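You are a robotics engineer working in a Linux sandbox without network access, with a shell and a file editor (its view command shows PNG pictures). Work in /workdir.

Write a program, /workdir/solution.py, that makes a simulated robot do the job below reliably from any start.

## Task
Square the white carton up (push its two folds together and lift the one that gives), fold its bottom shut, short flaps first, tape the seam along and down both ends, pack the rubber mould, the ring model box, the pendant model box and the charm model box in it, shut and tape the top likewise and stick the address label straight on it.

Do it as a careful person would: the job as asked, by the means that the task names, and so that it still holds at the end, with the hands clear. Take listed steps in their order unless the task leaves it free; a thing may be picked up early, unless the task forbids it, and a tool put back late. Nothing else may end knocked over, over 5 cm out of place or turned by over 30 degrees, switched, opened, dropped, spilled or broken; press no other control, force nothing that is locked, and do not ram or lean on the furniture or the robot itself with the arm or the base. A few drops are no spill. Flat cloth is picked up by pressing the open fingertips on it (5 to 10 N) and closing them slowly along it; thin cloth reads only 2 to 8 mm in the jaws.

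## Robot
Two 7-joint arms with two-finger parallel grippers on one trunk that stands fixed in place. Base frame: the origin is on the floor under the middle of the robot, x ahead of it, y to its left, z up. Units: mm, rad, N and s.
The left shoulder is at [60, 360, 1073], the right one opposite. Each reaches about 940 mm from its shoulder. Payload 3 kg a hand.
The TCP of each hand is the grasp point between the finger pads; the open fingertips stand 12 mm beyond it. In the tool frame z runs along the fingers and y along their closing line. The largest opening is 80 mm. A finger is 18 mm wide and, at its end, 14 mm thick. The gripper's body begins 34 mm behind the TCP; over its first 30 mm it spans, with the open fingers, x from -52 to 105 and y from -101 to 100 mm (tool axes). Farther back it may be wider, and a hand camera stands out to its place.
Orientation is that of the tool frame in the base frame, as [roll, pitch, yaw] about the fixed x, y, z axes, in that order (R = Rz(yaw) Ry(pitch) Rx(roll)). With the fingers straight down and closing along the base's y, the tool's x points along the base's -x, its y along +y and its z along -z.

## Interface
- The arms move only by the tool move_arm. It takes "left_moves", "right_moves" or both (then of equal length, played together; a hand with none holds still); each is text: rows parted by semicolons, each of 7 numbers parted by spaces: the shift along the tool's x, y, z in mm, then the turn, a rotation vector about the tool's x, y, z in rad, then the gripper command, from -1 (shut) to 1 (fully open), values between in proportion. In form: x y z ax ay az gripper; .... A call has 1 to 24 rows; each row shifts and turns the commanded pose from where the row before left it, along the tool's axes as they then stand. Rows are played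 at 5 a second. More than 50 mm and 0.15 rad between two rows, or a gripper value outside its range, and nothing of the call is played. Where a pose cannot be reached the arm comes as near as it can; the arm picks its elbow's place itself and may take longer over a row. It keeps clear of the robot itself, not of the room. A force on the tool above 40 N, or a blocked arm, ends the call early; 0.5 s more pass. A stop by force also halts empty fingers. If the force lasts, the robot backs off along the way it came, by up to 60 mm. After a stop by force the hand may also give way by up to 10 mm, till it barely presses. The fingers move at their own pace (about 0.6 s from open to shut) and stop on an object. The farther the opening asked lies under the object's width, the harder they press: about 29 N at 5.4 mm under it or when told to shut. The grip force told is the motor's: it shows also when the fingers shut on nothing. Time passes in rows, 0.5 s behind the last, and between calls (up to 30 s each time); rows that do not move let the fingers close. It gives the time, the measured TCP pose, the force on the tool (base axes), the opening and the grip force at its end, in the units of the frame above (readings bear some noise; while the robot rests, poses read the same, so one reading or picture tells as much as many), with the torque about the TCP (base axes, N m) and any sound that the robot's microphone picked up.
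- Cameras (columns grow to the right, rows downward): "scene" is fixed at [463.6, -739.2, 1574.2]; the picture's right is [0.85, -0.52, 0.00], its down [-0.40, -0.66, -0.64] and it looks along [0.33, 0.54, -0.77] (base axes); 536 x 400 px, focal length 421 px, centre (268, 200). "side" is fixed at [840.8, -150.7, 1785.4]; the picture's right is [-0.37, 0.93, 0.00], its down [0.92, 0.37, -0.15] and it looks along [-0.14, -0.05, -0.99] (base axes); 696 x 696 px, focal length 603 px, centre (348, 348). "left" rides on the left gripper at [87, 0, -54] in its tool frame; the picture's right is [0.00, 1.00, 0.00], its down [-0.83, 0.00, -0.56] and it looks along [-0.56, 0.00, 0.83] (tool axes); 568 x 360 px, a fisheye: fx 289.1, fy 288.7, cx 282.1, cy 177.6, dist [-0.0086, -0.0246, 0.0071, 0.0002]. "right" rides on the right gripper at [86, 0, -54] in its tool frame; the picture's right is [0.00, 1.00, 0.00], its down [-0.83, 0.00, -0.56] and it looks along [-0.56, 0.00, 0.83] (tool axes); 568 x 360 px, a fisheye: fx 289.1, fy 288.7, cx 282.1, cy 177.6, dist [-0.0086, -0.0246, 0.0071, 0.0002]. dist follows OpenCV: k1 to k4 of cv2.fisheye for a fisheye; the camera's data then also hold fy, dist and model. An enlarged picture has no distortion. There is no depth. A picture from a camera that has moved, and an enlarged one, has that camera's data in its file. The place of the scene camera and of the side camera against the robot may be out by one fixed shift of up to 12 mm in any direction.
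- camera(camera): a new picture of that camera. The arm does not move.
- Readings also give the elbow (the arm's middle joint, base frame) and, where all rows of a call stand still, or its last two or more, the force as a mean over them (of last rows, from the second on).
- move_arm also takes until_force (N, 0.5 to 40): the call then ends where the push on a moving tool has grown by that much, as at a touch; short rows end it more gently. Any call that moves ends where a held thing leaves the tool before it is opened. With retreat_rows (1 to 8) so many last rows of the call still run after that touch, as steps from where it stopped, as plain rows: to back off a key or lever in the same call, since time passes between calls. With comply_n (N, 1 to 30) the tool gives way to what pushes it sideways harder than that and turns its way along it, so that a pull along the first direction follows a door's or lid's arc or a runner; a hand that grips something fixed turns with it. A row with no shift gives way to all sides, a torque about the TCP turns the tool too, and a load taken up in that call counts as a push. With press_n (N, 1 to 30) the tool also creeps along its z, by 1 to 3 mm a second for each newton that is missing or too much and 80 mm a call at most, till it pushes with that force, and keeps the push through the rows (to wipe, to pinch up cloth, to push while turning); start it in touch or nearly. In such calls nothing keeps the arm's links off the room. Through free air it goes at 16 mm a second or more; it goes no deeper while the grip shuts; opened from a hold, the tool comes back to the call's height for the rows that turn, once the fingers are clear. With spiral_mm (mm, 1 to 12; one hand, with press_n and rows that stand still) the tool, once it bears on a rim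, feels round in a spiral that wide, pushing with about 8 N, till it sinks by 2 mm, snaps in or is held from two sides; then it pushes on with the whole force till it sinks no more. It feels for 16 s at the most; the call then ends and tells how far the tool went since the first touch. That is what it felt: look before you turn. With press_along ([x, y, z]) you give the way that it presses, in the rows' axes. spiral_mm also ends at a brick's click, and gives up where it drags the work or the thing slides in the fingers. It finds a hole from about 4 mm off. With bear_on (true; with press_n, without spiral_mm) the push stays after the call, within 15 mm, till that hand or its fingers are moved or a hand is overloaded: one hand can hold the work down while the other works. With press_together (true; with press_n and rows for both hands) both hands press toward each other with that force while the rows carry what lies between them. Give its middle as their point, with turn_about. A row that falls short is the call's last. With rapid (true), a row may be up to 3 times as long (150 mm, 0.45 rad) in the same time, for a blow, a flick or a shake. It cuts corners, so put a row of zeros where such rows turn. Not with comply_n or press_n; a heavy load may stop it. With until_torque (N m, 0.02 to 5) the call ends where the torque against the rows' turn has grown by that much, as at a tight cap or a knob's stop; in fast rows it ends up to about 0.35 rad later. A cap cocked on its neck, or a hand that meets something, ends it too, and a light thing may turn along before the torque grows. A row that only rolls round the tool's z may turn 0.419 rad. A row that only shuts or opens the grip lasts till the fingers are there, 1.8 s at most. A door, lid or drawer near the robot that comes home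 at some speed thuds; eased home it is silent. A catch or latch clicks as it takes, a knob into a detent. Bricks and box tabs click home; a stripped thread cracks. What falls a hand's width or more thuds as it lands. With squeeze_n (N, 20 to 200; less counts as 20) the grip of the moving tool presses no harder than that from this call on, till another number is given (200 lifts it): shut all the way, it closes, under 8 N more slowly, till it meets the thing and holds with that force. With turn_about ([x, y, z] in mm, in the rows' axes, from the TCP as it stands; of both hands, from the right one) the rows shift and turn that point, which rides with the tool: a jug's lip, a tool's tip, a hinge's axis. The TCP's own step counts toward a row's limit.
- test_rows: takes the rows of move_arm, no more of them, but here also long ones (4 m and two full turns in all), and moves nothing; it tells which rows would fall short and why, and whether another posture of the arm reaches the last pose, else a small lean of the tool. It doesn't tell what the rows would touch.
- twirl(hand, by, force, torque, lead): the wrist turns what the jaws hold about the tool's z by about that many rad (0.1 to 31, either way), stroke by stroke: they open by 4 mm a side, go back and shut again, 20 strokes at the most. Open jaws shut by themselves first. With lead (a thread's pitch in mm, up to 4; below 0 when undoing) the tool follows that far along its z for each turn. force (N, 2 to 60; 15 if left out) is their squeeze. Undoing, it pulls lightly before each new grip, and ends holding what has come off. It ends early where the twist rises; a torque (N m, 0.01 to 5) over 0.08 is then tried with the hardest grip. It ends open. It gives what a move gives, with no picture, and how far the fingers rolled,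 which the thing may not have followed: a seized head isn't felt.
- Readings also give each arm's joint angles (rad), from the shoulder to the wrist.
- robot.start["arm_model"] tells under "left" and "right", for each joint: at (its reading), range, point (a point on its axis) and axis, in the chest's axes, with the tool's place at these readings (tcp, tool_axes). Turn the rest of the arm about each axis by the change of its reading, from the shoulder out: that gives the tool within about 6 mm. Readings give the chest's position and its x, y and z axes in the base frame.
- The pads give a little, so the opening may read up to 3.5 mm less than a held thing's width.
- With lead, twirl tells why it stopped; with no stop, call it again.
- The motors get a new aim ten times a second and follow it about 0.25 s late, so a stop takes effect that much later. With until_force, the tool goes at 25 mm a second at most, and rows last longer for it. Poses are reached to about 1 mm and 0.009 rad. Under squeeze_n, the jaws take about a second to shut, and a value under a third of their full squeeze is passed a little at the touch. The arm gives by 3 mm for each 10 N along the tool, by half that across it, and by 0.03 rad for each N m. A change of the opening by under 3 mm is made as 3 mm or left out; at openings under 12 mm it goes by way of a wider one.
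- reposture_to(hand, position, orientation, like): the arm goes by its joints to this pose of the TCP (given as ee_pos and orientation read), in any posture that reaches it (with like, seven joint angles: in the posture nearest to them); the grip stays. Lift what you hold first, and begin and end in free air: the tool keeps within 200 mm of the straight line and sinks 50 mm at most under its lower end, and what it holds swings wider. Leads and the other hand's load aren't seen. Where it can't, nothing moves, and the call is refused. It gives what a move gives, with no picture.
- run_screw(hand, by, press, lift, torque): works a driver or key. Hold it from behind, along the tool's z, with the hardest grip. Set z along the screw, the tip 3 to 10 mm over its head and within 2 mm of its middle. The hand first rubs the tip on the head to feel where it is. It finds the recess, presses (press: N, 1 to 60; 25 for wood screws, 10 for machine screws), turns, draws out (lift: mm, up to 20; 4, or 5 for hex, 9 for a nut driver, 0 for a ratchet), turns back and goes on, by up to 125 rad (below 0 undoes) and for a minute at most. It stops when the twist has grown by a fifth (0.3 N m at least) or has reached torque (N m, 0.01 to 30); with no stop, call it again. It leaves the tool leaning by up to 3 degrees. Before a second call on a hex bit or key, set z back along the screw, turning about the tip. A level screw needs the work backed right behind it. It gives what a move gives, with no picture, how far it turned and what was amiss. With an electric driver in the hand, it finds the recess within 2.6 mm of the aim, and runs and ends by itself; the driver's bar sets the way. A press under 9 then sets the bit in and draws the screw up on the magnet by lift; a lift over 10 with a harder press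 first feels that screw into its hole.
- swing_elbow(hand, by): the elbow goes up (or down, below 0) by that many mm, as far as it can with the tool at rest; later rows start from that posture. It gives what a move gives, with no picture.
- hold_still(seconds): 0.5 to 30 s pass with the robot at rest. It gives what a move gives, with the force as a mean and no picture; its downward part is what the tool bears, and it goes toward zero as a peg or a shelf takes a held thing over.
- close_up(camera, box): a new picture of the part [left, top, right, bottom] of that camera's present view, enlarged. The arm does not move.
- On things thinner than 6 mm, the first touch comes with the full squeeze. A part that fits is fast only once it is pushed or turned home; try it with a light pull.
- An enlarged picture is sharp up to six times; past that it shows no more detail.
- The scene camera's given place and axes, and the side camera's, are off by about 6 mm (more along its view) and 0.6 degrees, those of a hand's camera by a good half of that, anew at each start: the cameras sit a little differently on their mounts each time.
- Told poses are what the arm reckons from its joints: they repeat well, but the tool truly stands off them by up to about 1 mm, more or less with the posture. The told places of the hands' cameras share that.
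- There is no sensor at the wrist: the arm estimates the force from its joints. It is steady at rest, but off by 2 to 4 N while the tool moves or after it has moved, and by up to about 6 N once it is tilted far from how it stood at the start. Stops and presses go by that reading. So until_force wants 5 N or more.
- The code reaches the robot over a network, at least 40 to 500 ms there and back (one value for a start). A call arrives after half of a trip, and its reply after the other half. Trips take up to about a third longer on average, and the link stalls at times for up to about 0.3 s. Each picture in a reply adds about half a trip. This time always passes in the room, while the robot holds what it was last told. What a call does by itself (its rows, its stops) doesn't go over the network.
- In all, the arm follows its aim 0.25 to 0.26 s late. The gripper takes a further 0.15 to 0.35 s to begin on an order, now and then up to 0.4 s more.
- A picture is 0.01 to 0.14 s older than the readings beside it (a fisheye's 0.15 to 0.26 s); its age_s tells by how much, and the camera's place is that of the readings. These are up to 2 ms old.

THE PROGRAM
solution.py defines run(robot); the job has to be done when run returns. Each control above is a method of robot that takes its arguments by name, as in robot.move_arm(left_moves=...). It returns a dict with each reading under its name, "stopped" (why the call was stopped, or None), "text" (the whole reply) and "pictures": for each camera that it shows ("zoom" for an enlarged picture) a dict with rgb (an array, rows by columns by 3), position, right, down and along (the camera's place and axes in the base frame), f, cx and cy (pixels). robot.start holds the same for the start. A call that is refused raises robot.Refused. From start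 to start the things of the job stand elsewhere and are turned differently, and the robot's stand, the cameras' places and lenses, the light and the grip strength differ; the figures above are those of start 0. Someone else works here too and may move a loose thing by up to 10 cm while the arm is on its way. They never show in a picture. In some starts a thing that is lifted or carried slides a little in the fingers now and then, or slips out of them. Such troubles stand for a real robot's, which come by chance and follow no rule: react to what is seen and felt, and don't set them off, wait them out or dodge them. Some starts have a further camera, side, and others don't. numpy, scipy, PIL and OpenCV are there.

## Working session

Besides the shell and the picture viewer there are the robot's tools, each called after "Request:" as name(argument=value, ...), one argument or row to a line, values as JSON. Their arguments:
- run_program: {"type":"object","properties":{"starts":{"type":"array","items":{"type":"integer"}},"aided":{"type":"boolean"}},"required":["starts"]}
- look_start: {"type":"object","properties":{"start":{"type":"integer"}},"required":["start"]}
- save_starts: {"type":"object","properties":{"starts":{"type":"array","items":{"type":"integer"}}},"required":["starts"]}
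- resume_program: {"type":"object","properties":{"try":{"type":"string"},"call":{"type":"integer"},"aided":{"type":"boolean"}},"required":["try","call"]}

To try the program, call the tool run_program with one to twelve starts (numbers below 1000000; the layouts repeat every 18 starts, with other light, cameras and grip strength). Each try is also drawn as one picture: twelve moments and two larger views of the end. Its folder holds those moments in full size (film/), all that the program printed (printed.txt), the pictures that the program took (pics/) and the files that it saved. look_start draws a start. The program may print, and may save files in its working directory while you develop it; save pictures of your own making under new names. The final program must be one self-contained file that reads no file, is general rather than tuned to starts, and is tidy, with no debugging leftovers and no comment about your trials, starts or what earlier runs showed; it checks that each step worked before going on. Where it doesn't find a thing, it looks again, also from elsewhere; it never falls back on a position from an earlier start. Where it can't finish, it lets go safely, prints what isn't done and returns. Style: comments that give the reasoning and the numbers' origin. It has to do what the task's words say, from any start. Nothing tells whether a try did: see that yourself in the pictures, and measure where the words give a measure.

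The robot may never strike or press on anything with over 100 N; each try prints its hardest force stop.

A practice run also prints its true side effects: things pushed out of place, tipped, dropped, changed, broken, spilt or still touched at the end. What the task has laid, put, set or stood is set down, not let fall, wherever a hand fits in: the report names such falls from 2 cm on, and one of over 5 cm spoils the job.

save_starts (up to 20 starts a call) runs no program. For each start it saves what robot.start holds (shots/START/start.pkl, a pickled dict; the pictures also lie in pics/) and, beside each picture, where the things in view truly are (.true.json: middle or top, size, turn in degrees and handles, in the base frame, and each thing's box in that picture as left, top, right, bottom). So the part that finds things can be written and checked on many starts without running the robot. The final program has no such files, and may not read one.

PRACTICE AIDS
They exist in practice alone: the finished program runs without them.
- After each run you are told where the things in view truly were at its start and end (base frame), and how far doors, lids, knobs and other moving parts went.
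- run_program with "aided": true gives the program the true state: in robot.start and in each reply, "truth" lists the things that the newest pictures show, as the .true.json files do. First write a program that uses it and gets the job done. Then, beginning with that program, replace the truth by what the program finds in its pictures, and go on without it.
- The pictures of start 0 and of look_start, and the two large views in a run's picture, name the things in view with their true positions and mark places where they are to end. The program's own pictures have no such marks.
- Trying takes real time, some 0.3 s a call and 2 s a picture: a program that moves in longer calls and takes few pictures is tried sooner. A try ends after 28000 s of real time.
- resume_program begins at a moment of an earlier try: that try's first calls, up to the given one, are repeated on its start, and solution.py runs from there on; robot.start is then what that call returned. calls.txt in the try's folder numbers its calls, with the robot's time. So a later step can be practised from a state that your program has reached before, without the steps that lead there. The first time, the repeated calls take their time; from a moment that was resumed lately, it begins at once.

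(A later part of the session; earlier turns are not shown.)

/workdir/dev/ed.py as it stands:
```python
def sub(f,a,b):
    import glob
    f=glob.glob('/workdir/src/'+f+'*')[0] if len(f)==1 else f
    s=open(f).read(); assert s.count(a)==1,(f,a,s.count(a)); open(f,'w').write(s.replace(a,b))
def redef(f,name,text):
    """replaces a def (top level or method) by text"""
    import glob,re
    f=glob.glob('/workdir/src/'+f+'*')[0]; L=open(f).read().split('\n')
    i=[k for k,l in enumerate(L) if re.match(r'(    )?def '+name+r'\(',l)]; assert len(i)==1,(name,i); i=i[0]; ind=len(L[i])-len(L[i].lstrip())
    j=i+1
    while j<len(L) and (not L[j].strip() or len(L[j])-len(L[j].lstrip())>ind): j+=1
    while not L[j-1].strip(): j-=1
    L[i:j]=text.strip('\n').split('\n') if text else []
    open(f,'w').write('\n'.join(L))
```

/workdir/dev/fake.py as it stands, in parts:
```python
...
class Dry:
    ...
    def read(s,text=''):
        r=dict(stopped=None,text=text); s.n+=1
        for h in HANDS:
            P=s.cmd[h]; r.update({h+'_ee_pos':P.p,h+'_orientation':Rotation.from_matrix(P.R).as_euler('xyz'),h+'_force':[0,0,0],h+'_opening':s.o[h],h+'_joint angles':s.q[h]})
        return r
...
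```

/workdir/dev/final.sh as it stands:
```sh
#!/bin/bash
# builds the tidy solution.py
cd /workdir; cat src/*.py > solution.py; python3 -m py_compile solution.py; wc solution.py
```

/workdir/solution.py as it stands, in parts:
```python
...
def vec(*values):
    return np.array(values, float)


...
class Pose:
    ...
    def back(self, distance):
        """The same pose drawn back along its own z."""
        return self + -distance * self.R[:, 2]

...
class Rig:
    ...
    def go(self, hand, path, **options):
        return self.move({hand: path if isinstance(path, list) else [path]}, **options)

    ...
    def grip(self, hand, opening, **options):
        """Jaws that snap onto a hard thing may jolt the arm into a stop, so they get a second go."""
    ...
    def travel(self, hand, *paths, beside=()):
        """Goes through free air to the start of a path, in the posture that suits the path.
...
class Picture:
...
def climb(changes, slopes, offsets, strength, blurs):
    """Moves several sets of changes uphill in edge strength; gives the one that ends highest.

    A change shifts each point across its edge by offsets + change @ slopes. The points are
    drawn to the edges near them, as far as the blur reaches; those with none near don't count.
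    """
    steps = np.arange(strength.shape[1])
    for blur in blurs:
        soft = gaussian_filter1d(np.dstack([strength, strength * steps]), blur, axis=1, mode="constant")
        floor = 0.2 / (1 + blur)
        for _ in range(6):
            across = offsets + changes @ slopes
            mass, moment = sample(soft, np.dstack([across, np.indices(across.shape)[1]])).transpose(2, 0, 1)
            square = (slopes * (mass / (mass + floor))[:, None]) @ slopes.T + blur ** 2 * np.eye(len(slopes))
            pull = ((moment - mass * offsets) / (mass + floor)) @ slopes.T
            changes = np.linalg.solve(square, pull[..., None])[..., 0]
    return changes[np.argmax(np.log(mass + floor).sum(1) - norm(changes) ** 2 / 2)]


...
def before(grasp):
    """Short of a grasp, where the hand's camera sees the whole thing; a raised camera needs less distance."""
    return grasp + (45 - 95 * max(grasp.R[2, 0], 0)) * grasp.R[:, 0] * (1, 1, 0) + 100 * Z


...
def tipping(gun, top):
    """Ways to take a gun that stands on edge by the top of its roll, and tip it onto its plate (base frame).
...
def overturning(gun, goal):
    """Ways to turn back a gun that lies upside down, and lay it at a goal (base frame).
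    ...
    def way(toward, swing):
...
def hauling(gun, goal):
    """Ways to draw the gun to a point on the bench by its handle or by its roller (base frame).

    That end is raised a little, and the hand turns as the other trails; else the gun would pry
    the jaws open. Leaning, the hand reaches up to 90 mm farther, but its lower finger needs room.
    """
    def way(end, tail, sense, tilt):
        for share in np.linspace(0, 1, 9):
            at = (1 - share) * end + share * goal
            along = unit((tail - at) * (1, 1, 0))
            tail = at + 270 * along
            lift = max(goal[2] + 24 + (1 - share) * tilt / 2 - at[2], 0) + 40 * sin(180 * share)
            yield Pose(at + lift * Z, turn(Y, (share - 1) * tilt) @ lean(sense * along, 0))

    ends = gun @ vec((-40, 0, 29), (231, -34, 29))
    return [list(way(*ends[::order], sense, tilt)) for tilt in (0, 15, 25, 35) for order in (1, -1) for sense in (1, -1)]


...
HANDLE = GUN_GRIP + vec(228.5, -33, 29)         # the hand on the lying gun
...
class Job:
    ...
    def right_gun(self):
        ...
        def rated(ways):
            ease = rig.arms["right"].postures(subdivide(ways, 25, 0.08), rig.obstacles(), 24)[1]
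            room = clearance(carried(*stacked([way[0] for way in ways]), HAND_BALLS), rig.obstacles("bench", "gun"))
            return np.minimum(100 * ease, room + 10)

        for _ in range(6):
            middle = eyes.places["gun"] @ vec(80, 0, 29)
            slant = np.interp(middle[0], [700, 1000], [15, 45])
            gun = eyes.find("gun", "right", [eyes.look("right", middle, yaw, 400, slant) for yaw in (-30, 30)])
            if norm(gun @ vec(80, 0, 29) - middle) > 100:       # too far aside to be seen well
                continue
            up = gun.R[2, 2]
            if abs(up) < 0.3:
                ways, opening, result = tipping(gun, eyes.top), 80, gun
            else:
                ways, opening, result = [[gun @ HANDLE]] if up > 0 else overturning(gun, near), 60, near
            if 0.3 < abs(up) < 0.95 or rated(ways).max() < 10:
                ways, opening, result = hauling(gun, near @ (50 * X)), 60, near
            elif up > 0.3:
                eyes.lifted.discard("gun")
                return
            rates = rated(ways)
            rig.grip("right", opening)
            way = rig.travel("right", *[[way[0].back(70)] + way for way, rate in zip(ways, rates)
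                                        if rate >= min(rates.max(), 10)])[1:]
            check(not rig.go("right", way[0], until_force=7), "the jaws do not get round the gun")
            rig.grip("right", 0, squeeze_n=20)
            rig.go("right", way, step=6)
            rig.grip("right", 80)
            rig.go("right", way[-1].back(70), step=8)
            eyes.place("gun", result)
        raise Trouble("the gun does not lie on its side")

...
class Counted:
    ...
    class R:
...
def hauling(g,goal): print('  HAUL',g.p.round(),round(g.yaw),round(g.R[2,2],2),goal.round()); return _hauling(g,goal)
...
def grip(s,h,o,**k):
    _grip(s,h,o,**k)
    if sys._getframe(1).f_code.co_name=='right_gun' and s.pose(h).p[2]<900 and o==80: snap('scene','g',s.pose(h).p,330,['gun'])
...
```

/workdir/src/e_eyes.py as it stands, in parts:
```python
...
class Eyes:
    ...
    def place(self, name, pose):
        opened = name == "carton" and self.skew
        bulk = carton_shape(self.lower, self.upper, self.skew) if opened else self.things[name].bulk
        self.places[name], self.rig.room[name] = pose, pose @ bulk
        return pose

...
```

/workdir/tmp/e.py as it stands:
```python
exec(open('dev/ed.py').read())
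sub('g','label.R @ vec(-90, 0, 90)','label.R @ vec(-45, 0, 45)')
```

```bash
cd /workdir && cp -r src bak/src_c20a && python3 - <<'P'
exec(open('dev/ed.py').read())
sub('g','''        for _ in range(6):
            middle = eyes.places["gun"] @ vec(80, 0, 29)''','''        for _ in range(8):
            middle = eyes.places["gun"] @ vec(80, 0, 29)''')
sub('g','''            up = gun.R[2, 2]
            if abs(up) < 0.3:
                ways, opening, result = tipping(gun, eyes.top), 80, gun
            else:
                ways, opening, result = [[gun @ HANDLE]] if up > 0 else overturning(gun, near), 60, near
            if 0.3 < abs(up) < 0.95 or rated(ways).max() < 10:
                ways, opening, result = hauling(gun, near @ (50 * X)), 60, near
            elif up > 0.3:
                eyes.lifted.discard("gun")
                return
''','''            up, handle = gun.R[2, 2], gun @ HANDLE
            if up > 0.95 and rated([[handle]]).max() >= 10:
                with suppress(Trouble):
                    rig.travel("right", [before(handle), handle])
                    eyes.lifted.discard("gun")
                    return
            ways, opening, result = overturning(gun, near), 60, near
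            if abs(up) < 0.3:
                ways, opening, result = tipping(gun, eyes.top), 80, gun
            if up > 0.3 or -0.95 < up < -0.3 or rated(ways).max() < 10:
                ways, opening, result = hauling(gun, near @ (50 * X)), 60, near
''')
sub('g','''            rig.go("right", way, step=6)
            rig.grip("right", 80)
            rig.go("right", way[-1].back(70), step=8)
            eyes.place("gun", result)
''','''            with suppress(Trouble):     # the roller may slip out, but the gun has then come part of the way
                rig.go("right", way, step=6)
            eyes.place("gun", result + (rig.aim["right"].p - way[-1].p) * (1, 1, 0))
            rig.grip("right", 80)
            rig.go("right", rig.aim["right"].back(70), step=8)
''')
sub('d','''    return [list(way(*ends[::order], sense, tilt)) for tilt in (0, 15, 25, 35) for order in (1, -1) for sense in (1, -1)]''',
'''    return [list(way(*ends[::order], sense, tilt))
            for tilt in (0, 15, 25, 35) for order in (1, -1) for sense in (1, -1)]''')
P
dev/final.sh; awk 'length > 120 {print FILENAME": "FNR": "length}' src/*.py; python3 -m pyflakes solution.py 2>&1 | head; grep -n "def place" -A16 src/e_eyes.py; grep -n "def find" -A32 src/e_eyes.py | head -80
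```

```text
  2383  15546 119241 solution.py
python3.13: No module named pyflakes
234:    def place(self, name, pose):
235-        opened = name == "carton" and self.skew
236-        bulk = carton_shape(self.lower, self.upper, self.skew) if opened else self.things[name].bulk
237-        self.places[name], self.rig.room[name] = pose, pose @ bulk
238-        return pose
239-
240-    def measure_carton(self, pictures):
241-        """Fits the opened carton's pose, skew and upper flaps, from where it was or near there."""
242-        was = self.places["carton"]
243-
244-        def pose(numbers):
245-            return Pose(was.p + vec(*numbers[:2], 0), turn(Z, numbers[2]) @ was.R)
246-
247-        def model(numbers):
248-            return pose(numbers) @ carton_shape(self.lower, numbers[4:], numbers[3])
249-
250-        def fits():
169:    def find_leaflet(self, pictures, points):
170-        """Its print gives many details in one leaning plane; its outline then gives its ends."""
171-        points = points[(points[:, 1] < self.left) & (points[:, 1] > self.right) & (points[:, 0] > self.front)]
172-        points = points[distances(points, self.rig.obstacles("leaflet")) > 15]
173-        votes = []
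174-        for yaw in range(-45, 46):
175-            local = spot(0, 0, self.top, yaw).inverse() @ points
176-            foot = local[:, 0] - local[:, 2] * sin(30) / cos(30)
177-            for x in foot[::len(foot) // 40 + 1]:
178-                along = local[np.abs(foot - x) < 4, 1]
179-                votes.append((len(along), x, np.percentile(along, [5, 95]).mean(), yaw))
180-        if votes:
181-            _, x, y, yaw = max(votes)
182-            guess = spot(0, 0, self.top, yaw) @ spot(x, y, 0)
183-            self.rig.room["leaflet"] = locate(LEAFLET, guess, pictures, "white", 40)[0] @ LEAFLET
184-
185-    def recognise(self, name, pictures, rise=2):
186-        """Finds a thing in these pictures, where it was or else anywhere; gives its pose or None."""
187-        if name == "carton" and self.skew:
188-            return self.measure_carton(pictures)
189-        if name == "gun" and name in self.lifted:
190-            return self.measure_fallen_gun(pictures)
191-        known = self.things[name]
192-
193-        def guesses():
194-            if name in self.places:
195-                yield known, spot(*self.places[name].p[:2], self.top, self.places[name].yaw)
196-            for thing in RESTS[name] if name in self.lifted else [known]:
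197-                for guess in self.candidates(name, thing, pictures):
198-                    yield thing, self.facing(name, guess, pictures)
199-                    if name in GOODS:
200-                        yield thing, guess @ spot(0, 0, 0, 70)
201-
--
314:    def find(self, name, hand, pictures):
315-        """Like recognise, but looks again, and then from all round, if the thing isn't seen."""
316-        place = self.recognise(name, pictures) if pictures else None
317-        for yaw, angle in ((0, 25), (-90 * SIDE[hand], 15)):
318-            if not place and name in self.places:
319-                place = self.recognise(name, [self.look(hand, self.places[name].p, yaw, 420, angle)])
320-        for each in (hand, OTHER[hand]):
321-            place = place or self.recognise(name, self.look_round(each))
322-        if not place:
323-            raise Trouble("the %s was not found" % name)
324-        return place
325-
326:    def find_face(self, name, hand):
327-        """On which face one of the goods has come to rest; from one side, two of them may look alike."""
328-        place = self.places[name]
329-        pictures = [self.look(hand, place.p, yaw, 320, angle) for yaw, angle in ((0, 5), (-60, 35))]
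330-        self.things[name], pose, _ = max(((thing, *thing.locate(place @ spot(0, 0, 0, yaw), pictures, 2))
331-                                          for thing in RESTS[name] for yaw in (0, 90)), key=lambda each: each[2])
332-        self.place(name, spot(*pose.p[:2], self.top, pose.yaw))
333-        self.lifted.discard(name)
334-
335-    def free_spots(self, near, margin, swept=()):
336-        """Points well within the bench's edges with so much room round them, the nearest first."""
337-        points = plan(self.top, 16).reshape(-1, 3)
338-        x, y = points.T[:2]
339-        points = points[np.min([x - self.front, y - self.right, self.left - y], axis=0) > min(margin, 55)]
340-        room = distances(points, self.rig.obstacles("bench"))
341-        for ball in swept:
342-            if ball[2] - ball[3] < self.top + 50:
343-                room = np.minimum(room, norm(points[:, :2] - ball[:2]) - ball[3])
344-        return sorted(points[room > margin], key=lambda p: norm((p - near)[:2]))
345-
346-
```

Request:
run_program(
  starts=[138,146,147,148,149,150,151,152],
)

```text
start 138: the program ran to its end; ended at 3042 s after 1710 calls; force stops 0; side effects: none; picture: runs/120_start138/film.png
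truly, at the start (base frame, mm): white carton middle [692.0, -216.0, 742.0], turned -100.0 degrees; rubber mould middle [679.0, 213.0, 750.0], turned -100.0 degrees; white carton inside top [651.0, -208.0, 818.0], turned -100.0 degrees; ring model box middle [583.0, 108.0, 758.0], turned -157.0 degrees; pendant model box middle [572.0, 255.0, 755.0], turned 173.0 degrees; charm model box middle [625.0, -22.0, 755.0], turned -6.0 degrees; address label middle [688.0, 95.0, 815.0], turned -96.0 degrees; white carton front bottom flap middle [607.0, -201.0, 742.0], turned to 0.0 degrees (shut 90.0, open 0.0); white carton left bottom flap middle [616.0, -172.0, 748.0], turned to 0.0 degrees (shut 90.0, open 0.0); white carton back bottom flap middle [581.0, -348.0, 751.0], turned to 0.0 degrees (shut 90.0, open 0.0); white carton right bottom flap middle [580.0, -379.0, 744.0], turned to -0.0 degrees (shut 90.0, open 0.0); white carton left wall middle [698.0, -186.0, 748.0], turned to 2.0 degrees (shut 90.0, open 0.0); white carton back wall middle [666.0, -363.0, 751.0], turned to 178.0 degrees (shut 90.0, open 0.0); label feeder middle [714.0, 92.0, 777.0], turned -96.0 degrees; white carton right wall middle [661.0, -393.0, 744.0], turned to 2.0 degrees (shut 90.0, open 0.0); white carton left top flap middle [779.0, -200.0, 748.0], turned to 0.0 degrees (shut 90.0, open 0.0)
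truly, at the end (base frame, mm): white carton middle [594.0, -257.0, 790.0], turned 168.0 degrees; rubber mould middle [616.0, -141.0, 754.0], turned 168.0 degrees; white carton inside top [610.0, -182.0, 748.0], turned 168.0 degrees; ring model box middle [600.0, -222.0, 762.0], turned 78.0 degrees; pendant model box middle [617.0, -139.0, 779.0], turned 168.0 degrees; charm model box middle [599.0, -220.0, 795.0], turned 79.0 degrees; address label middle [614.0, -148.0, 840.0], turned -102.0 degrees
truly, parts that move: white carton front bottom flap turns from 90 (shut) to 0 (open) degrees: 0 at the start, -1.6 to 90.3 on the way, 90 at the end; white carton left bottom flap turns from 90 (shut) to 0 (open) degrees: 0 at the start, 0 to 108.1 on the way, 89.7 at the end; white carton back bottom flap turns from 90 (shut) to 0 (open) degrees: 0 at the start, -1.5 to 90.3 on the way, 90 at the end; white carton right bottom flap turns from 90 (shut) to 0 (open) degrees: -0 at the start, -0 to 108.9 on the way, 89.7 at the end; white carton left wall turns from 90 (shut) to 0 (open) degrees: 2 at the start, 2 to 100.6 on the way, 88.9 at the end; white carton back wall turns from 90 (shut) to 0 (open) degrees: 178 at the start, 79.4 to 178 on the way, 91.1 at the end; white carton right wall turns from 90 (shut) to 0 (open) degrees: 2 at the start, 2 to 100.6 on the way, 88.9 at the end; white carton left top flap turns from 90 (shut) to 0 (open) degrees: 0 at the start, 0 to 108.7 on the way, 89.8 at the end
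Trouble: the tape does not run along the seam and down both ends
Trouble: the tape does not run along the seam and down both ends
Trouble: the tape does not run along the seam and down both ends
Trouble: the tape does not run along the seam and down both ends
Trouble: the tape does not run along the seam and down both ends
Trouble: the tape does not run along the seam and down both ends
Done.

start 146: the program ran to its end; ended at 1664 s after 946 calls; force stops 0; side effects: none; picture: runs/120_start146/film.png
truly, at the start (base frame, mm): white carton middle [540.0, -135.0, 742.0], turned -65.0 degrees; rubber mould middle [586.0, 121.0, 750.0], turned -176.0 degrees; white carton inside top [502.0, -153.0, 818.0], turned -65.0 degrees; ring model box middle [472.0, 45.0, 758.0], turned -29.0 degrees; pendant model box middle [541.0, 205.0, 755.0], turned 1.0 degrees; charm model box middle [476.0, 132.0, 755.0], turned 164.0 degrees; address label middle [700.0, 172.0, 815.0], turned -83.0 degrees; white carton back bottom flap middle [525.0, -308.0, 751.0], turned to 0.0 degrees (shut 90.0, open 0.0); white carton front bottom flap middle [462.0, -172.0, 742.0], turned to 0.0 degrees (shut 90.0, open 0.0); white carton back wall middle [604.0, -271.0, 751.0], turned to 178.0 degrees (shut 90.0, open 0.0); white carton left bottom flap middle [453.0, -143.0, 748.0], turned to 0.0 degrees (shut 90.0, open 0.0); white carton left wall middle [527.0, -108.0, 748.0], turned to 2.0 degrees (shut 90.0, open 0.0); white carton right bottom flap middle [542.0, -333.0, 744.0], turned to -0.0 degrees (shut 90.0, open 0.0); white carton right wall middle [616.0, -298.0, 744.0], turned to 2.0 degrees (shut 90.0, open 0.0); white carton back top flap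 middle [682.0, -234.0, 751.0], turned to 0.0 degrees (shut 90.0, open 0.0); white carton front top flap middle [618.0, -99.0, 742.0], turned to 0.0 degrees (shut 90.0, open 0.0)
truly, at the end (base frame, mm): white carton middle [609.0, -277.0, 790.0], turned -179.0 degrees; rubber mould middle [606.0, -152.0, 756.0], turned -88.0 degrees; white carton inside top [607.0, -201.0, 748.0], turned -179.0 degrees; ring model box middle [609.0, -243.0, 762.0], turned -178.0 degrees; pendant model box middle [607.0, -166.0, 781.0], turned 91.0 degrees; charm model box middle [608.0, -243.0, 795.0], turned -89.0 degrees; address label middle [606.0, -171.0, 840.0], turned -89.0 degrees
truly, parts that move: white carton back bottom flap turns from 90 (shut) to 0 (open) degrees: 0 at the start, -1.5 to 90.3 on the way, 90 at the end; white carton front bottom flap turns from 90 (shut) to 0 (open) degrees: 0 at the start, -1.7 to 90.3 on the way, 90 at the end; white carton back wall turns from 90 (shut) to 0 (open) degrees: 178 at the start, 80 to 178 on the way, 90.9 at the end; white carton left bottom flap turns from 90 (shut) to 0 (open) degrees: 0 at the start, 0 to 108.2 on the way, 89.7 at the end; white carton left wall turns from 90 (shut) to 0 (open) degrees: 2 at the start, 2 to 100 on the way, 89.1 at the end; white carton right bottom flap turns from 90 (shut) to 0 (open) degrees: -0 at the start, -0 to 106.8 on the way, 89.7 at the end; white carton right wall turns from 90 (shut) to 0 (open) degrees: 2 at the start, 2 to 100 on the way, 89.1 at the end; white carton back top flap turns from 90 (shut) to 0 (open) degrees: 0 at the start, -1 to 90.3 on the way, 90.2 at the end
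Trouble: stopped (right hand): the held thing left the tool; the commanded pose is now the measured one
Done.

start 147: the program ran to its end; ended at 1894 s after 1039 calls; force stops 0; side effects: none; picture: runs/120_start147/film.png
truly, at the start (base frame, mm): white carton middle [519.0, -210.0, 742.0], turned -31.0 degrees; rubber mould middle [535.0, 27.0, 750.0], turned -10.0 degrees; white carton inside top [497.0, -246.0, 818.0], turned -31.0 degrees; ring model box middle [385.0, -1.0, 758.0], turned -112.0 degrees; pendant model box middle [434.0, 122.0, 755.0], turned 21.0 degrees; charm model box middle [566.0, 181.0, 755.0], turned 125.0 degrees; address label middle [640.0, -5.0, 815.0], turned -103.0 degrees; white carton left bottom flap middle [450.0, -264.0, 748.0], turned to 0.0 degrees (shut 90.0, open 0.0); white carton front bottom flap middle [474.0, -283.0, 742.0], turned to 0.0 degrees (shut 90.0, open 0.0); white carton left wall middle [493.0, -194.0, 748.0], turned to 2.0 degrees (shut 90.0, open 0.0); white carton back bottom flap middle [602.0, -361.0, 751.0], turned to 0.0 degrees (shut 90.0, open 0.0); white carton back wall middle [647.0, -288.0, 751.0], turned to 178.0 degrees (shut 90.0, open 0.0); white carton right bottom flap middle [630.0, -374.0, 744.0], turned to -0.0 degrees (shut 90.0, open 0.0); white carton left top flap middle [536.0, -124.0, 748.0], turned to 0.0 degrees (shut 90.0, open 0.0); white carton front top flap middle [564.0, -136.0, 742.0], turned to 0.0 degrees (shut 90.0, open 0.0); red tape gun middle [597.0, -507.0, 769.0], turned 12.0 degrees
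truly, at the end (base frame, mm): white carton middle [601.0, -299.0, 790.0], turned 180.0 degrees; rubber mould middle [601.0, -181.0, 754.0], turned -180.0 degrees; white carton inside top [601.0, -222.0, 748.0], turned 180.0 degrees; ring model box middle [601.0, -265.0, 762.0], turned -90.0 degrees; pendant model box middle [600.0, -188.0, 779.0], turned 91.0 degrees; charm model box middle [602.0, -261.0, 795.0], turned -91.0 degrees; address label middle [602.0, -188.0, 840.0], turned -90.0 degrees
truly, parts that move: white carton left bottom flap turns from 90 (shut) to 0 (open) degrees: 0 at the start, 0 to 109.9 on the way, 89.7 at the end; white carton front bottom flap turns from 90 (shut) to 0 (open) degrees: 0 at the start, -1.5 to 90.3 on the way, 90 at the end; white carton left wall turns from 90 (shut) to 0 (open) degrees: 2 at the start, 2 to 99.4 on the way, 88.9 at the end; white carton back bottom flap turns from 90 (shut) to 0 (open) degrees: 0 at the start, -1.5 to 90.3 on the way, 90 at the end; white carton back wall turns from 90 (shut) to 0 (open) degrees: 178 at the start, 80.6 to 178 on the way, 91.1 at the end; white carton right bottom flap turns from 90 (shut) to 0 (open) degrees: -0 at the start, -0 to 108.2 on the way, 89.7 at the end; white carton left top flap turns from 90 (shut) to 0 (open) degrees: 0 at the start, -1.5 to 107.6 on the way, 89.8 at the end; white carton front top flap turns from 90 (shut) to 0 (open) degrees: 0 at the start, -1.5 to 90.3 on the way, 90.1 at the end
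Trouble: stopped in row 5 (right hand): the held thing left the tool; the commanded pose is now the measured one
Done.

start 148: the program ran to its end; ended at 1608 s after 922 calls; force stops 0; side effects: none; picture: runs/120_start148/film.png
truly, at the start (base frame, mm): white carton middle [550.0, -173.0, 742.0], turned -27.0 degrees; rubber mould middle [526.0, 73.0, 750.0], turned 163.0 degrees; white carton inside top [531.0, -211.0, 818.0], turned -27.0 degrees; ring model box middle [442.0, 94.0, 758.0], turned -19.0 degrees; pendant model box middle [493.0, 306.0, 755.0], turned -137.0 degrees; charm model box middle [530.0, 208.0, 755.0], turned -31.0 degrees; address label middle [657.0, 210.0, 815.0], turned -115.0 degrees; white carton left bottom flap middle [486.0, -233.0, 748.0], turned to 0.0 degrees (shut 90.0, open 0.0); white carton left wall middle [523.0, -160.0, 748.0], turned to 2.0 degrees (shut 90.0, open 0.0); white carton front bottom flap middle [511.0, -250.0, 742.0], turned to 0.0 degrees (shut 90.0, open 0.0); white carton left top flap middle [560.0, -86.0, 748.0], turned to 0.0 degrees (shut 90.0, open 0.0); white carton front top flap middle [589.0, -96.0, 742.0], turned to 0.0 degrees (shut 90.0, open 0.0); white carton back bottom flap middle [645.0, -318.0, 751.0], turned to 0.0 degrees (shut 90.0, open 0.0); white carton back wall middle [684.0, -240.0, 751.0], turned to 178.0 degrees (shut 90.0, open 0.0); label feeder middle [681.0, 199.0, 777.0], turned -115.0 degrees; white carton right bottom flap middle [674.0, -328.0, 744.0], turned to -0.0 degrees (shut 90.0, open 0.0)
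truly, at the end (base frame, mm): white carton middle [591.0, -234.0, 790.0], turned 168.0 degrees; rubber mould middle [616.0, -119.0, 754.0], turned 168.0 degrees; white carton inside top [607.0, -159.0, 748.0], turned 168.0 degrees; ring model box middle [598.0, -199.0, 762.0], turned -11.0 degrees; pendant model box middle [613.0, -126.0, 779.0], turned -102.0 degrees; charm model box middle [597.0, -205.0, 795.0], turned 168.0 degrees; address label middle [611.0, -126.0, 840.0], turned -101.0 degrees
truly, parts that move: white carton left bottom flap turns from 90 (shut) to 0 (open) degrees: 0 at the start, 0 to 108.3 on the way, 89.7 at the end; white carton left wall turns from 90 (shut) to 0 (open) degrees: 2 at the start, 2 to 99.9 on the way, 89 at the end; white carton front bottom flap turns from 90 (shut) to 0 (open) degrees: 0 at the start, -1.7 to 90.3 on the way, 90 at the end; white carton left top flap turns from 90 (shut) to 0 (open) degrees: 0 at the start, -0.5 to 107.3 on the way, 89.9 at the end; white carton front top flap turns from 90 (shut) to 0 (open) degrees: 0 at the start, -1.5 to 90.3 on the way, 90.2 at the end; white carton back bottom flap turns from 90 (shut) to 0 (open) degrees: 0 at the start, -1.5 to 90.3 on the way, 90 at the end; white carton back wall turns from 90 (shut) to 0 (open) degrees: 178 at the start, 80.1 to 178 on the way, 91 at the end; white carton right bottom flap turns from 90 (shut) to 0 (open) degrees: -0 at the start, -0 to 107.2 on the way, 89.7 at the end
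Done.

start 149: the program ran to its end; ended at 1816 s after 1064 calls; force stops 0; side effects: none; picture: runs/120_start149/film.png
truly, at the start (base frame, mm): white carton middle [637.0, -157.0, 742.0], turned -125.0 degrees; rubber mould middle [487.0, -33.0, 750.0], turned -2.0 degrees; white carton inside top [603.0, -133.0, 818.0], turned -125.0 degrees; ring model box middle [596.0, 44.0, 758.0], turned -110.0 degrees; pendant model box middle [641.0, 177.0, 755.0], turned 110.0 degrees; charm model box middle [561.0, 283.0, 755.0], turned 29.0 degrees; address label middle [780.0, 71.0, 815.0], turned -82.0 degrees; white carton back wall middle [552.0, -280.0, 751.0], turned to 178.0 degrees (shut 90.0, open 0.0); white carton left wall middle [654.0, -132.0, 748.0], turned to 2.0 degrees (shut 90.0, open 0.0); white carton back top flap middle [623.0, -329.0, 751.0], turned to 0.0 degrees (shut 90.0, open 0.0); white carton front top flap middle [708.0, -206.0, 742.0], turned to 0.0 degrees (shut 90.0, open 0.0); white carton left top flap middle [722.0, -179.0, 748.0], turned to 0.0 degrees (shut 90.0, open 0.0); white carton right wall middle [534.0, -305.0, 744.0], turned to 2.0 degrees (shut 90.0, open 0.0); white carton back bottom flap middle [481.0, -231.0, 751.0], turned to 0.0 degrees (shut 90.0, open 0.0); white carton right top flap middle [602.0, -352.0, 744.0], turned to -0.0 degrees (shut 90.0, open 0.0); white carton left bottom flap middle [587.0, -85.0, 748.0], turned to 0.0 degrees (shut 90.0, open 0.0)
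truly, at the end (base frame, mm): white carton middle [578.0, -216.0, 790.0], turned 168.0 degrees; rubber mould middle [602.0, -100.0, 754.0], turned 168.0 degrees; white carton inside top [594.0, -141.0, 748.0], turned 168.0 degrees; ring model box middle [583.0, -186.0, 762.0], turned -101.0 degrees; pendant model box middle [599.0, -105.0, 779.0], turned 78.0 degrees; charm model box middle [584.0, -183.0, 795.0], turned 78.0 degrees; address label middle [612.0, -110.0, 840.0], turned -102.0 degrees
truly, parts that move: white carton back wall turns from 90 (shut) to 0 (open) degrees: 178 at the start, 81.9 to 178 on the way, 91.1 at the end; white carton left wall turns from 90 (shut) to 0 (open) degrees: 2 at the start, 2 to 98.1 on the way, 88.9 at the end; white carton back top flap turns from 90 (shut) to 0 (open) degrees: 0 at the start, -1.3 to 90.3 on the way, 90.2 at the end; white carton front top flap turns from 90 (shut) to 0 (open) degrees: 0 at the start, -5.3 to 90.3 on the way, 90.2 at the end; white carton left top flap turns from 90 (shut) to 0 (open) degrees: 0 at the start, -1.6 to 107.3 on the way, 89.9 at the end; white carton right wall turns from 90 (shut) to 0 (open) degrees: 2 at the start, 2 to 98.1 on the way, 88.9 at the end; white carton back bottom flap turns from 90 (shut) to 0 (open) degrees: 0 at the start, -15 to 90.3 on the way, 90 at the end; white carton right top flap turns from 90 (shut) to 0 (open) degrees: -0 at the start, -1.2 to 108.1 on the way, 89.9 at the end
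Done.

start 150: the program ran to its end; ended at 2031 s after 946 calls; force stops 0; side effects: none; picture: runs/120_start150/film.png
truly, at the start (base frame, mm): white carton middle [596.0, -206.0, 742.0], turned -80.0 degrees; rubber mould middle [567.0, 229.0, 750.0], turned -8.0 degrees; white carton inside top [554.0, -213.0, 818.0], turned -80.0 degrees; ring model box middle [508.0, 1.0, 758.0], turned -163.0 degrees; pendant model box middle [663.0, 181.0, 755.0], turned -7.0 degrees; charm model box middle [595.0, 5.0, 755.0], turned -22.0 degrees; address label middle [731.0, 45.0, 815.0], turned -99.0 degrees; white carton left bottom flap middle [509.0, -190.0, 748.0], turned to 0.0 degrees (shut 90.0, open 0.0); white carton front bottom flap middle [510.0, -220.0, 742.0], turned to 0.0 degrees (shut 90.0, open 0.0); white carton back bottom flap middle [535.0, -368.0, 751.0], turned to 0.0 degrees (shut 90.0, open 0.0); white carton left wall middle [591.0, -176.0, 748.0], turned to 2.0 degrees (shut 90.0, open 0.0); white carton back wall middle [620.0, -353.0, 751.0], turned to 178.0 degrees (shut 90.0, open 0.0); label feeder middle [757.0, 41.0, 777.0], turned -99.0 degrees; white carton right bottom flap middle [544.0, -397.0, 744.0], turned to -0.0 degrees (shut 90.0, open 0.0); white carton right wall middle [625.0, -383.0, 744.0], turned to 2.0 degrees (shut 90.0, open 0.0); white carton left top flap middle [672.0, -162.0, 748.0], turned to 0.0 degrees (shut 90.0, open 0.0)
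truly, at the end (base frame, mm): white carton middle [633.0, -221.0, 790.0], turned 120.0 degrees; rubber mould middle [734.0, -163.0, 754.0], turned -59.0 degrees; white carton inside top [700.0, -182.0, 748.0], turned 120.0 degrees; ring model box middle [662.0, -200.0, 762.0], turned -150.0 degrees; pendant model box middle [729.0, -163.0, 779.0], turned 30.0 degrees; charm model box middle [659.0, -202.0, 795.0], turned 120.0 degrees; address label middle [726.0, -159.0, 840.0], turned -149.0 degrees
truly, parts that move: white carton left bottom flap turns from 90 (shut) to 0 (open) degrees: 0 at the start, 0 to 109.6 on the way, 89.7 at the end; white carton front bottom flap turns from 90 (shut) to 0 (open) degrees: 0 at the start, -1.6 to 90.3 on the way, 89.9 at the end; white carton back bottom flap turns from 90 (shut) to 0 (open) degrees: 0 at the start, -1.5 to 90.3 on the way, 89.9 at the end; white carton left wall turns from 90 (shut) to 0 (open) degrees: 2 at the start, 2 to 99.6 on the way, 88.9 at the end; white carton back wall turns from 90 (shut) to 0 (open) degrees: 178 at the start, 80.4 to 178 on the way, 91.1 at the end; white carton right bottom flap turns from 90 (shut) to 0 (open) degrees: -0 at the start, -0 to 106.2 on the way, 89.7 at the end; white carton right wall turns from 90 (shut) to 0 (open) degrees: 2 at the start, 2 to 99.6 on the way, 88.9 at the end; white carton left top flap turns from 90 (shut) to 0 (open) degrees: 0 at the start, 0 to 106.9 on the way, 89.8 at the end
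Done.

start 151: the program ran to its end; ended at 1767 s after 1037 calls; force stops 0; side effects: none; picture: runs/120_start151/film.png
truly, at the start (base frame, mm): white carton middle [744.0, -301.0, 742.0], turned -127.0 degrees; rubber mould middle [749.0, -81.0, 750.0], turned -107.0 degrees; white carton inside top [710.0, -275.0, 818.0], turned -127.0 degrees; ring model box middle [775.0, 106.0, 758.0], turned -19.0 degrees; pendant model box middle [630.0, -89.0, 755.0], turned 5.0 degrees; charm model box middle [788.0, 16.0, 755.0], turned 92.0 degrees; address label middle [896.0, -77.0, 815.0], turned -109.0 degrees; white carton back bottom flap middle [584.0, -367.0, 751.0], turned to 0.0 degrees (shut 90.0, open 0.0); white carton right bottom flap middle [569.0, -394.0, 744.0], turned to -0.0 degrees (shut 90.0, open 0.0); white carton back wall middle [653.0, -420.0, 751.0], turned to 178.0 degrees (shut 90.0, open 0.0); white carton back top flap middle [721.0, -472.0, 751.0], turned to 0.0 degrees (shut 90.0, open 0.0); white carton front bottom flap middle [675.0, -248.0, 742.0], turned to 0.0 degrees (shut 90.0, open 0.0); white carton left bottom flap middle [696.0, -227.0, 748.0], turned to 0.0 degrees (shut 90.0, open 0.0); white carton left wall middle [762.0, -277.0, 748.0], turned to 2.0 degrees (shut 90.0, open 0.0); white carton front top flap middle [812.0, -353.0, 742.0], turned to 0.0 degrees (shut 90.0, open 0.0); white carton left top flap middle [827.0, -327.0, 748.0], turned to 0.0 degrees (shut 90.0, open 0.0)
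truly, at the end (base frame, mm): white carton middle [609.0, -258.0, 790.0], turned 121.0 degrees; rubber mould middle [709.0, -197.0, 754.0], turned -59.0 degrees; white carton inside top [675.0, -218.0, 748.0], turned 121.0 degrees; ring model box middle [637.0, -242.0, 762.0], turned -59.0 degrees; pendant model box middle [704.0, -202.0, 779.0], turned -149.0 degrees; charm model box middle [637.0, -243.0, 795.0], turned -58.0 degrees; address label middle [707.0, -198.0, 840.0], turned -149.0 degrees
truly, parts that move: white carton back bottom flap turns from 90 (shut) to 0 (open) degrees: 0 at the start, -16.1 to 90.3 on the way, 90 at the end; white carton right bottom flap turns from 90 (shut) to 0 (open) degrees: -0 at the start, -0 to 109.8 on the way, 89.7 at the end; white carton back wall turns from 90 (shut) to 0 (open) degrees: 178 at the start, 80.4 to 178 on the way, 90.9 at the end; white carton back top flap turns from 90 (shut) to 0 (open) degrees: 0 at the start, -1.3 to 90.3 on the way, 90.1 at the end; white carton front bottom flap turns from 90 (shut) to 0 (open) degrees: 0 at the start, -16.7 to 90.3 on the way, 90 at the end; white carton left bottom flap turns from 90 (shut) to 0 (open) degrees: 0 at the start, 0 to 108.7 on the way, 89.7 at the end; white carton left wall turns from 90 (shut) to 0 (open) degrees: 2 at the start, 2 to 99.6 on the way, 89.1 at the end; white carton front top flap turns from 90 (shut) to 0 (open) degrees: 0 at the start, -1.5 to 90.3 on the way, 90.1 at the end
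Trouble: stopped in row 6 (left hand): the held thing left the tool; the commanded pose is now the measured one
Done.

start 152: the program ran to its end; ended at 1705 s after 959 calls; force stops 0; side effects: none; picture: runs/120_start152/film.png
truly, at the start (base frame, mm): white carton middle [574.0, -265.0, 742.0], turned -105.0 degrees; rubber mould middle [511.0, -21.0, 750.0], turned -22.0 degrees; white carton inside top [533.0, -254.0, 818.0], turned -105.0 degrees; ring model box middle [541.0, 145.0, 758.0], turned -176.0 degrees; pendant model box middle [446.0, 103.0, 755.0], turned -177.0 degrees; charm model box middle [692.0, 110.0, 755.0], turned 31.0 degrees; address label middle [702.0, -19.0, 815.0], turned -111.0 degrees; white carton left wall middle [582.0, -236.0, 748.0], turned to 2.0 degrees (shut 90.0, open 0.0); white carton left top flap middle [661.0, -257.0, 748.0], turned to 0.0 degrees (shut 90.0, open 0.0); white carton front top flap middle [657.0, -287.0, 742.0], turned to 0.0 degrees (shut 90.0, open 0.0); white carton back wall middle [535.0, -410.0, 751.0], turned to 178.0 degrees (shut 90.0, open 0.0); white carton left bottom flap middle [502.0, -214.0, 748.0], turned to 0.0 degrees (shut 90.0, open 0.0); white carton front bottom flap middle [490.0, -242.0, 742.0], turned to 0.0 degrees (shut 90.0, open 0.0); white carton back top flap middle [618.0, -432.0, 751.0], turned to 0.0 degrees (shut 90.0, open 0.0); white carton back bottom flap middle [451.0, -387.0, 751.0], turned to 0.0 degrees (shut 90.0, open 0.0); white carton right wall middle [527.0, -439.0, 744.0], turned to 2.0 degrees (shut 90.0, open 0.0)
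truly, at the end (base frame, mm): white carton middle [607.0, -318.0, 790.0], turned 168.0 degrees; rubber mould middle [631.0, -202.0, 754.0], turned -12.0 degrees; white carton inside top [623.0, -243.0, 748.0], turned 168.0 degrees; address label middle [625.0, -209.0, 840.0], turned -102.0 degrees
truly, parts that move: white carton left wall turns from 90 (shut) to 0 (open) degrees: 2 at the start, 2 to 99.6 on the way, 89 at the end; white carton left top flap turns from 90 (shut) to 0 (open) degrees: 0 at the start, 0 to 106.4 on the way, 89.7 at the end; white carton front top flap turns from 90 (shut) to 0 (open) degrees: 0 at the start, -1.5 to 90.3 on the way, 90 at the end; white carton back wall turns from 90 (shut) to 0 (open) degrees: 178 at the start, 80.4 to 178 on the way, 91 at the end; white carton left bottom flap turns from 90 (shut) to 0 (open) degrees: 0 at the start, 0 to 109.9 on the way, 89.7 at the end; white carton front bottom flap turns from 90 (shut) to 0 (open) degrees: 0 at the start, -1.9 to 90.3 on the way, 90 at the end; white carton back top flap turns from 90 (shut) to 0 (open) degrees: 0 at the start, -1.3 to 90.3 on the way, 90 at the end; white carton back bottom flap turns from 90 (shut) to 0 (open) degrees: 0 at the start, -1.5 to 90.2 on the way, 90 at the end
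Done.
```

```bash
cd /workdir && cat dev/ends3.py; cat dev/ends2.py; cat dev/lsp.sh; cat dev/pm.py; ls runs/120_start138/pics | wc -l
```

```text
"""per run: bottom near, bottom far, top near, top far, label"""
import sys,glob,os,json
import numpy as np
from PIL import Image, ImageDraw
runs=sorted(glob.glob('runs/%s_start*'%sys.argv[1])); W,H=340,215
m=Image.new('RGB',(W*5,H*len(runs)))
for i,r in enumerate(runs):
    fs=sorted(glob.glob(r+'/pics/*.png'),key=lambda f:int(os.path.basename(f).split('_')[0]))[12:]
    D=[json.load(open(f[:-3]+'json')) for f in fs]
    far=[k for k,(f,d) in enumerate(zip(fs,D)) if 'right' in f and abs(d['along'][2]+.906)<.01 and (abs(d['position'][2]-1005)<6 or abs(d['position'][2]-1079)<6 or abs(d['position'][2]-1054)<6 or abs(d['position'][2]-1129)<6)]
    far=[[k for k in far if D[k]['position'][2]>1100][-1],far[-1]]
    near=[[j for j in range(k) if 'left' in fs[j] and min(abs(-D[j]['along'][2]-np.cos(np.radians(a))) for a in(58,43,68))<.008][-1] for k in far]
    for c,k in enumerate((near[0],far[0],near[1],far[1],-1)):
        im=Image.open(fs[k]).convert('RGB').crop((70,10,498,281)).resize((W,H))
        ImageDraw.Draw(im).text((5,5),r[-3:]+' '+os.path.basename(fs[k]),fill=(255,255,0)); m.paste(im,(W*c,H*i))
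m.save('tmp/m.png')
import sys,glob,os
from PIL import Image, ImageDraw
runs=sorted(glob.glob('runs/%s_start*'%sys.argv[1]))
W,H=426,270
m=Image.new('RGB',(W*4,H*((len(runs)+1)//2)))
for i,r in enumerate(runs):
    fs=sorted(glob.glob(r+'/pics/*.png'),key=lambda f:int(os.path.basename(f).split('_')[0]))
    for k,f in enumerate((fs[-5],fs[-1])):
        im=Image.open(f).convert('RGB').resize((W,H))
        ImageDraw.Draw(im).text((5,5),f[5:],fill=(255,255,0))
        m.paste(im,(W*(2*(i%2)+k),H*(i//2)))
m.save('tmp/m.png')
#!/bin/bash
# lsp.sh RUN_startN a b : picture numbers between a and b
ls /workdir/runs/$1/pics/*.png | xargs -n1 basename | sort -n | awk -F_ -v a=$2 -v b=$3 '$1>a && $1<b' | sed 's/.png//; s/_left/l/; s/_right/r/' | tr '\n' ' '; echo
import sys,glob
from PIL import Image, ImageDraw
run=sys.argv[1]; ns=[int(a) for a in sys.argv[2:]]
W,H=568,360
m=Image.new('RGB',(W*3,H*((len(ns)+2)//3)))
for i,n in enumerate(ns):
    f=glob.glob('runs/%s/pics/%03d_*.png'%(run,n))[0]
    im=Image.open(f).convert('RGB')
    ImageDraw.Draw(im).text((5,5),f.split('/')[-1],fill=(255,255,0))
    m.paste(im,(W*(i%3),H*(i//3)))
m.save('tmp/m.png')
424
```

View /workdir/runs/120_start138/film.png

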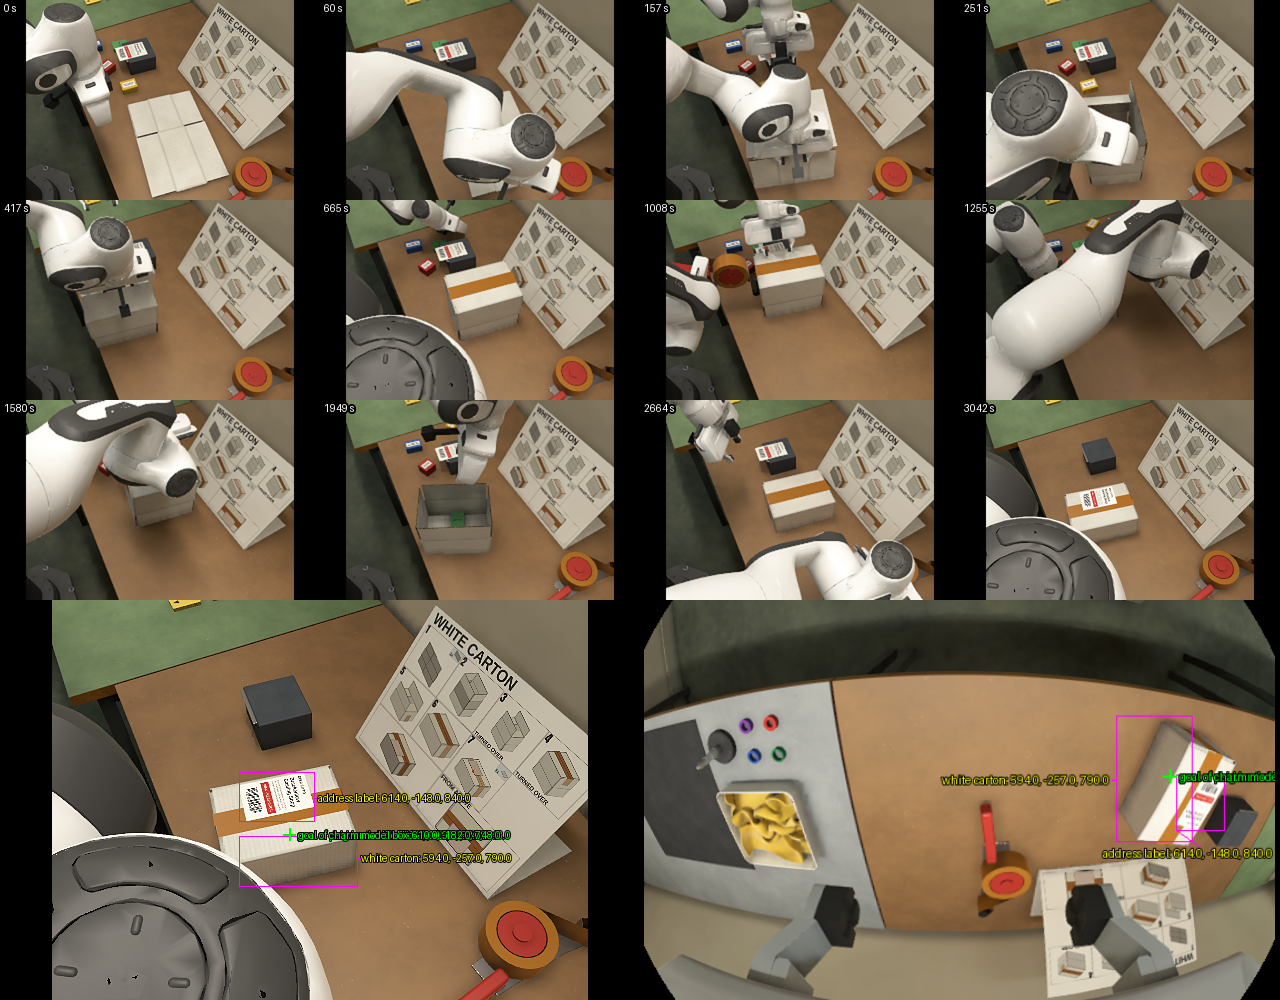

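```bash
cd /workdir && dev/lsp.sh 120_start138 380 1150; grep -n "def taped" -A22 src/e_eyes.py; head -5 runs/120_start138/calls.txt; cat dev/calls.py; cat runs/120_start138/printed.txt
```

```text
385l 399l 406r 415r 420r 434l 451l 491r 496l 505r 509r 515l 518l 521l 524l 527l 535r 545r 550r 564l 580l 617r 621l 628r 632r 639l 642l 645l 648l 651l 658r 668r 675r 682r 685r 691l 694l 697l 700l 703l 710r 718r 723r 734l 752l 801r 806l 813r 817r 823l 826l 829l 832l 835l 842r 852r 858r 865r 868r 874l 877l 880l 883l 886l 892r 900r 905r 916l 930l 974r 978l 985r 988r 995l 998l 1001l 1004l 1007l 1013r 1022r 1028r 1051l 1057r 1064r 1067r 1074l 1077l 1080l 1083l 1086l 1092r 1100r 1110l 1124l 1134r 1143r 
282:    def taped(self, end, picture):
283-        """Whether tape runs along half the seam and some 45 mm down that end (1: far, -1: near).
284-
285-        Tape has over three times as much red to its blue as the card beside it. On the lid the
286-        glare of a lamp may bleach half of it.
287-        """
288-        lid = np.linspace(vec(5 * end, 0, LID), vec(100 * end, 0, LID), 12)
289-        wall = np.linspace(vec(OUTER[0] * end, 0, LID - 10), vec(OUTER[0] * end, 0, LID - 48), 12)
290-        points = np.vstack([lid, wall]) + vec(0, -45, 45)[:, None, None] * Y
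291-        warmth = sample(picture.shade, picture.project(self.places["carton"] @ points)) @ vec(0, 1, -1) / 1.5
292-        on_lid, on_wall = (warmth[0] - warmth[1:].mean(0)).reshape(2, -1)
293-        return np.mean(on_lid > 0.2) > 0.4 and np.mean(on_wall > 0.35) > 0.8
294-
295-    def sees_packed(self, name):
296-        """Looks down into the open carton for one of the goods; a quarter of its top will do."""
297-        carton = self.places["carton"]
298-        picture = self.look("right", carton.p, carton.yaw, 380, 5)
299-        inside = np.insert(np.dstack(np.mgrid[-100:101:2, -72:73:2]), 2, 0, axis=2)
300-        return 4 * shown([picture], carton @ inside, GOODS[name].colour).sum() > 650
301-
302-    @staticmethod
303-    def facing(name, guess, pictures):
304-        """Settles which way round an oblong lies."""
1 2.6 s reposture_to
2 4.2 s move_arm
3 5.5 s reposture_to
4 6.4 s move_arm
5 6.5 s camera
import sys,glob
run,a,b=sys.argv[1],int(sys.argv[2]),int(sys.argv[3])
C=[l.split() for l in open('runs/%s/calls.txt'%run)]
P=sorted(int(f.split('/')[-1].split('_')[0]) for f in glob.glob('runs/%s/pics/*.png'%run)); P=[p for p in P if p]
cam=[i for i,c in enumerate(C) if c[3]=='camera']; m=dict(zip(P,cam)); inv=dict(zip(cam,P))
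print('call',m[a]+1,' '.join('%s%.1f'%({'m':'','r':'r','c':'[%s]'%inv.get(i),'h':'h'}[C[i][3][0]],float(C[i][1])-float(C[i-1][1])) for i in range(m[a],m[b]+1)))
Trouble: the tape does not run along the seam and down both ends
Trouble: the tape does not run along the seam and down both ends
Trouble: the tape does not run along the seam and down both ends
Trouble: the tape does not run along the seam and down both ends
Trouble: the tape does not run along the seam and down both ends
Trouble: the tape does not run along the seam and down both ends
Done.
```

```bash
cd /workdir && python3 dev/pm.py 120_start138 451 496 509 621 632 1028
```

```text
(no output)
```

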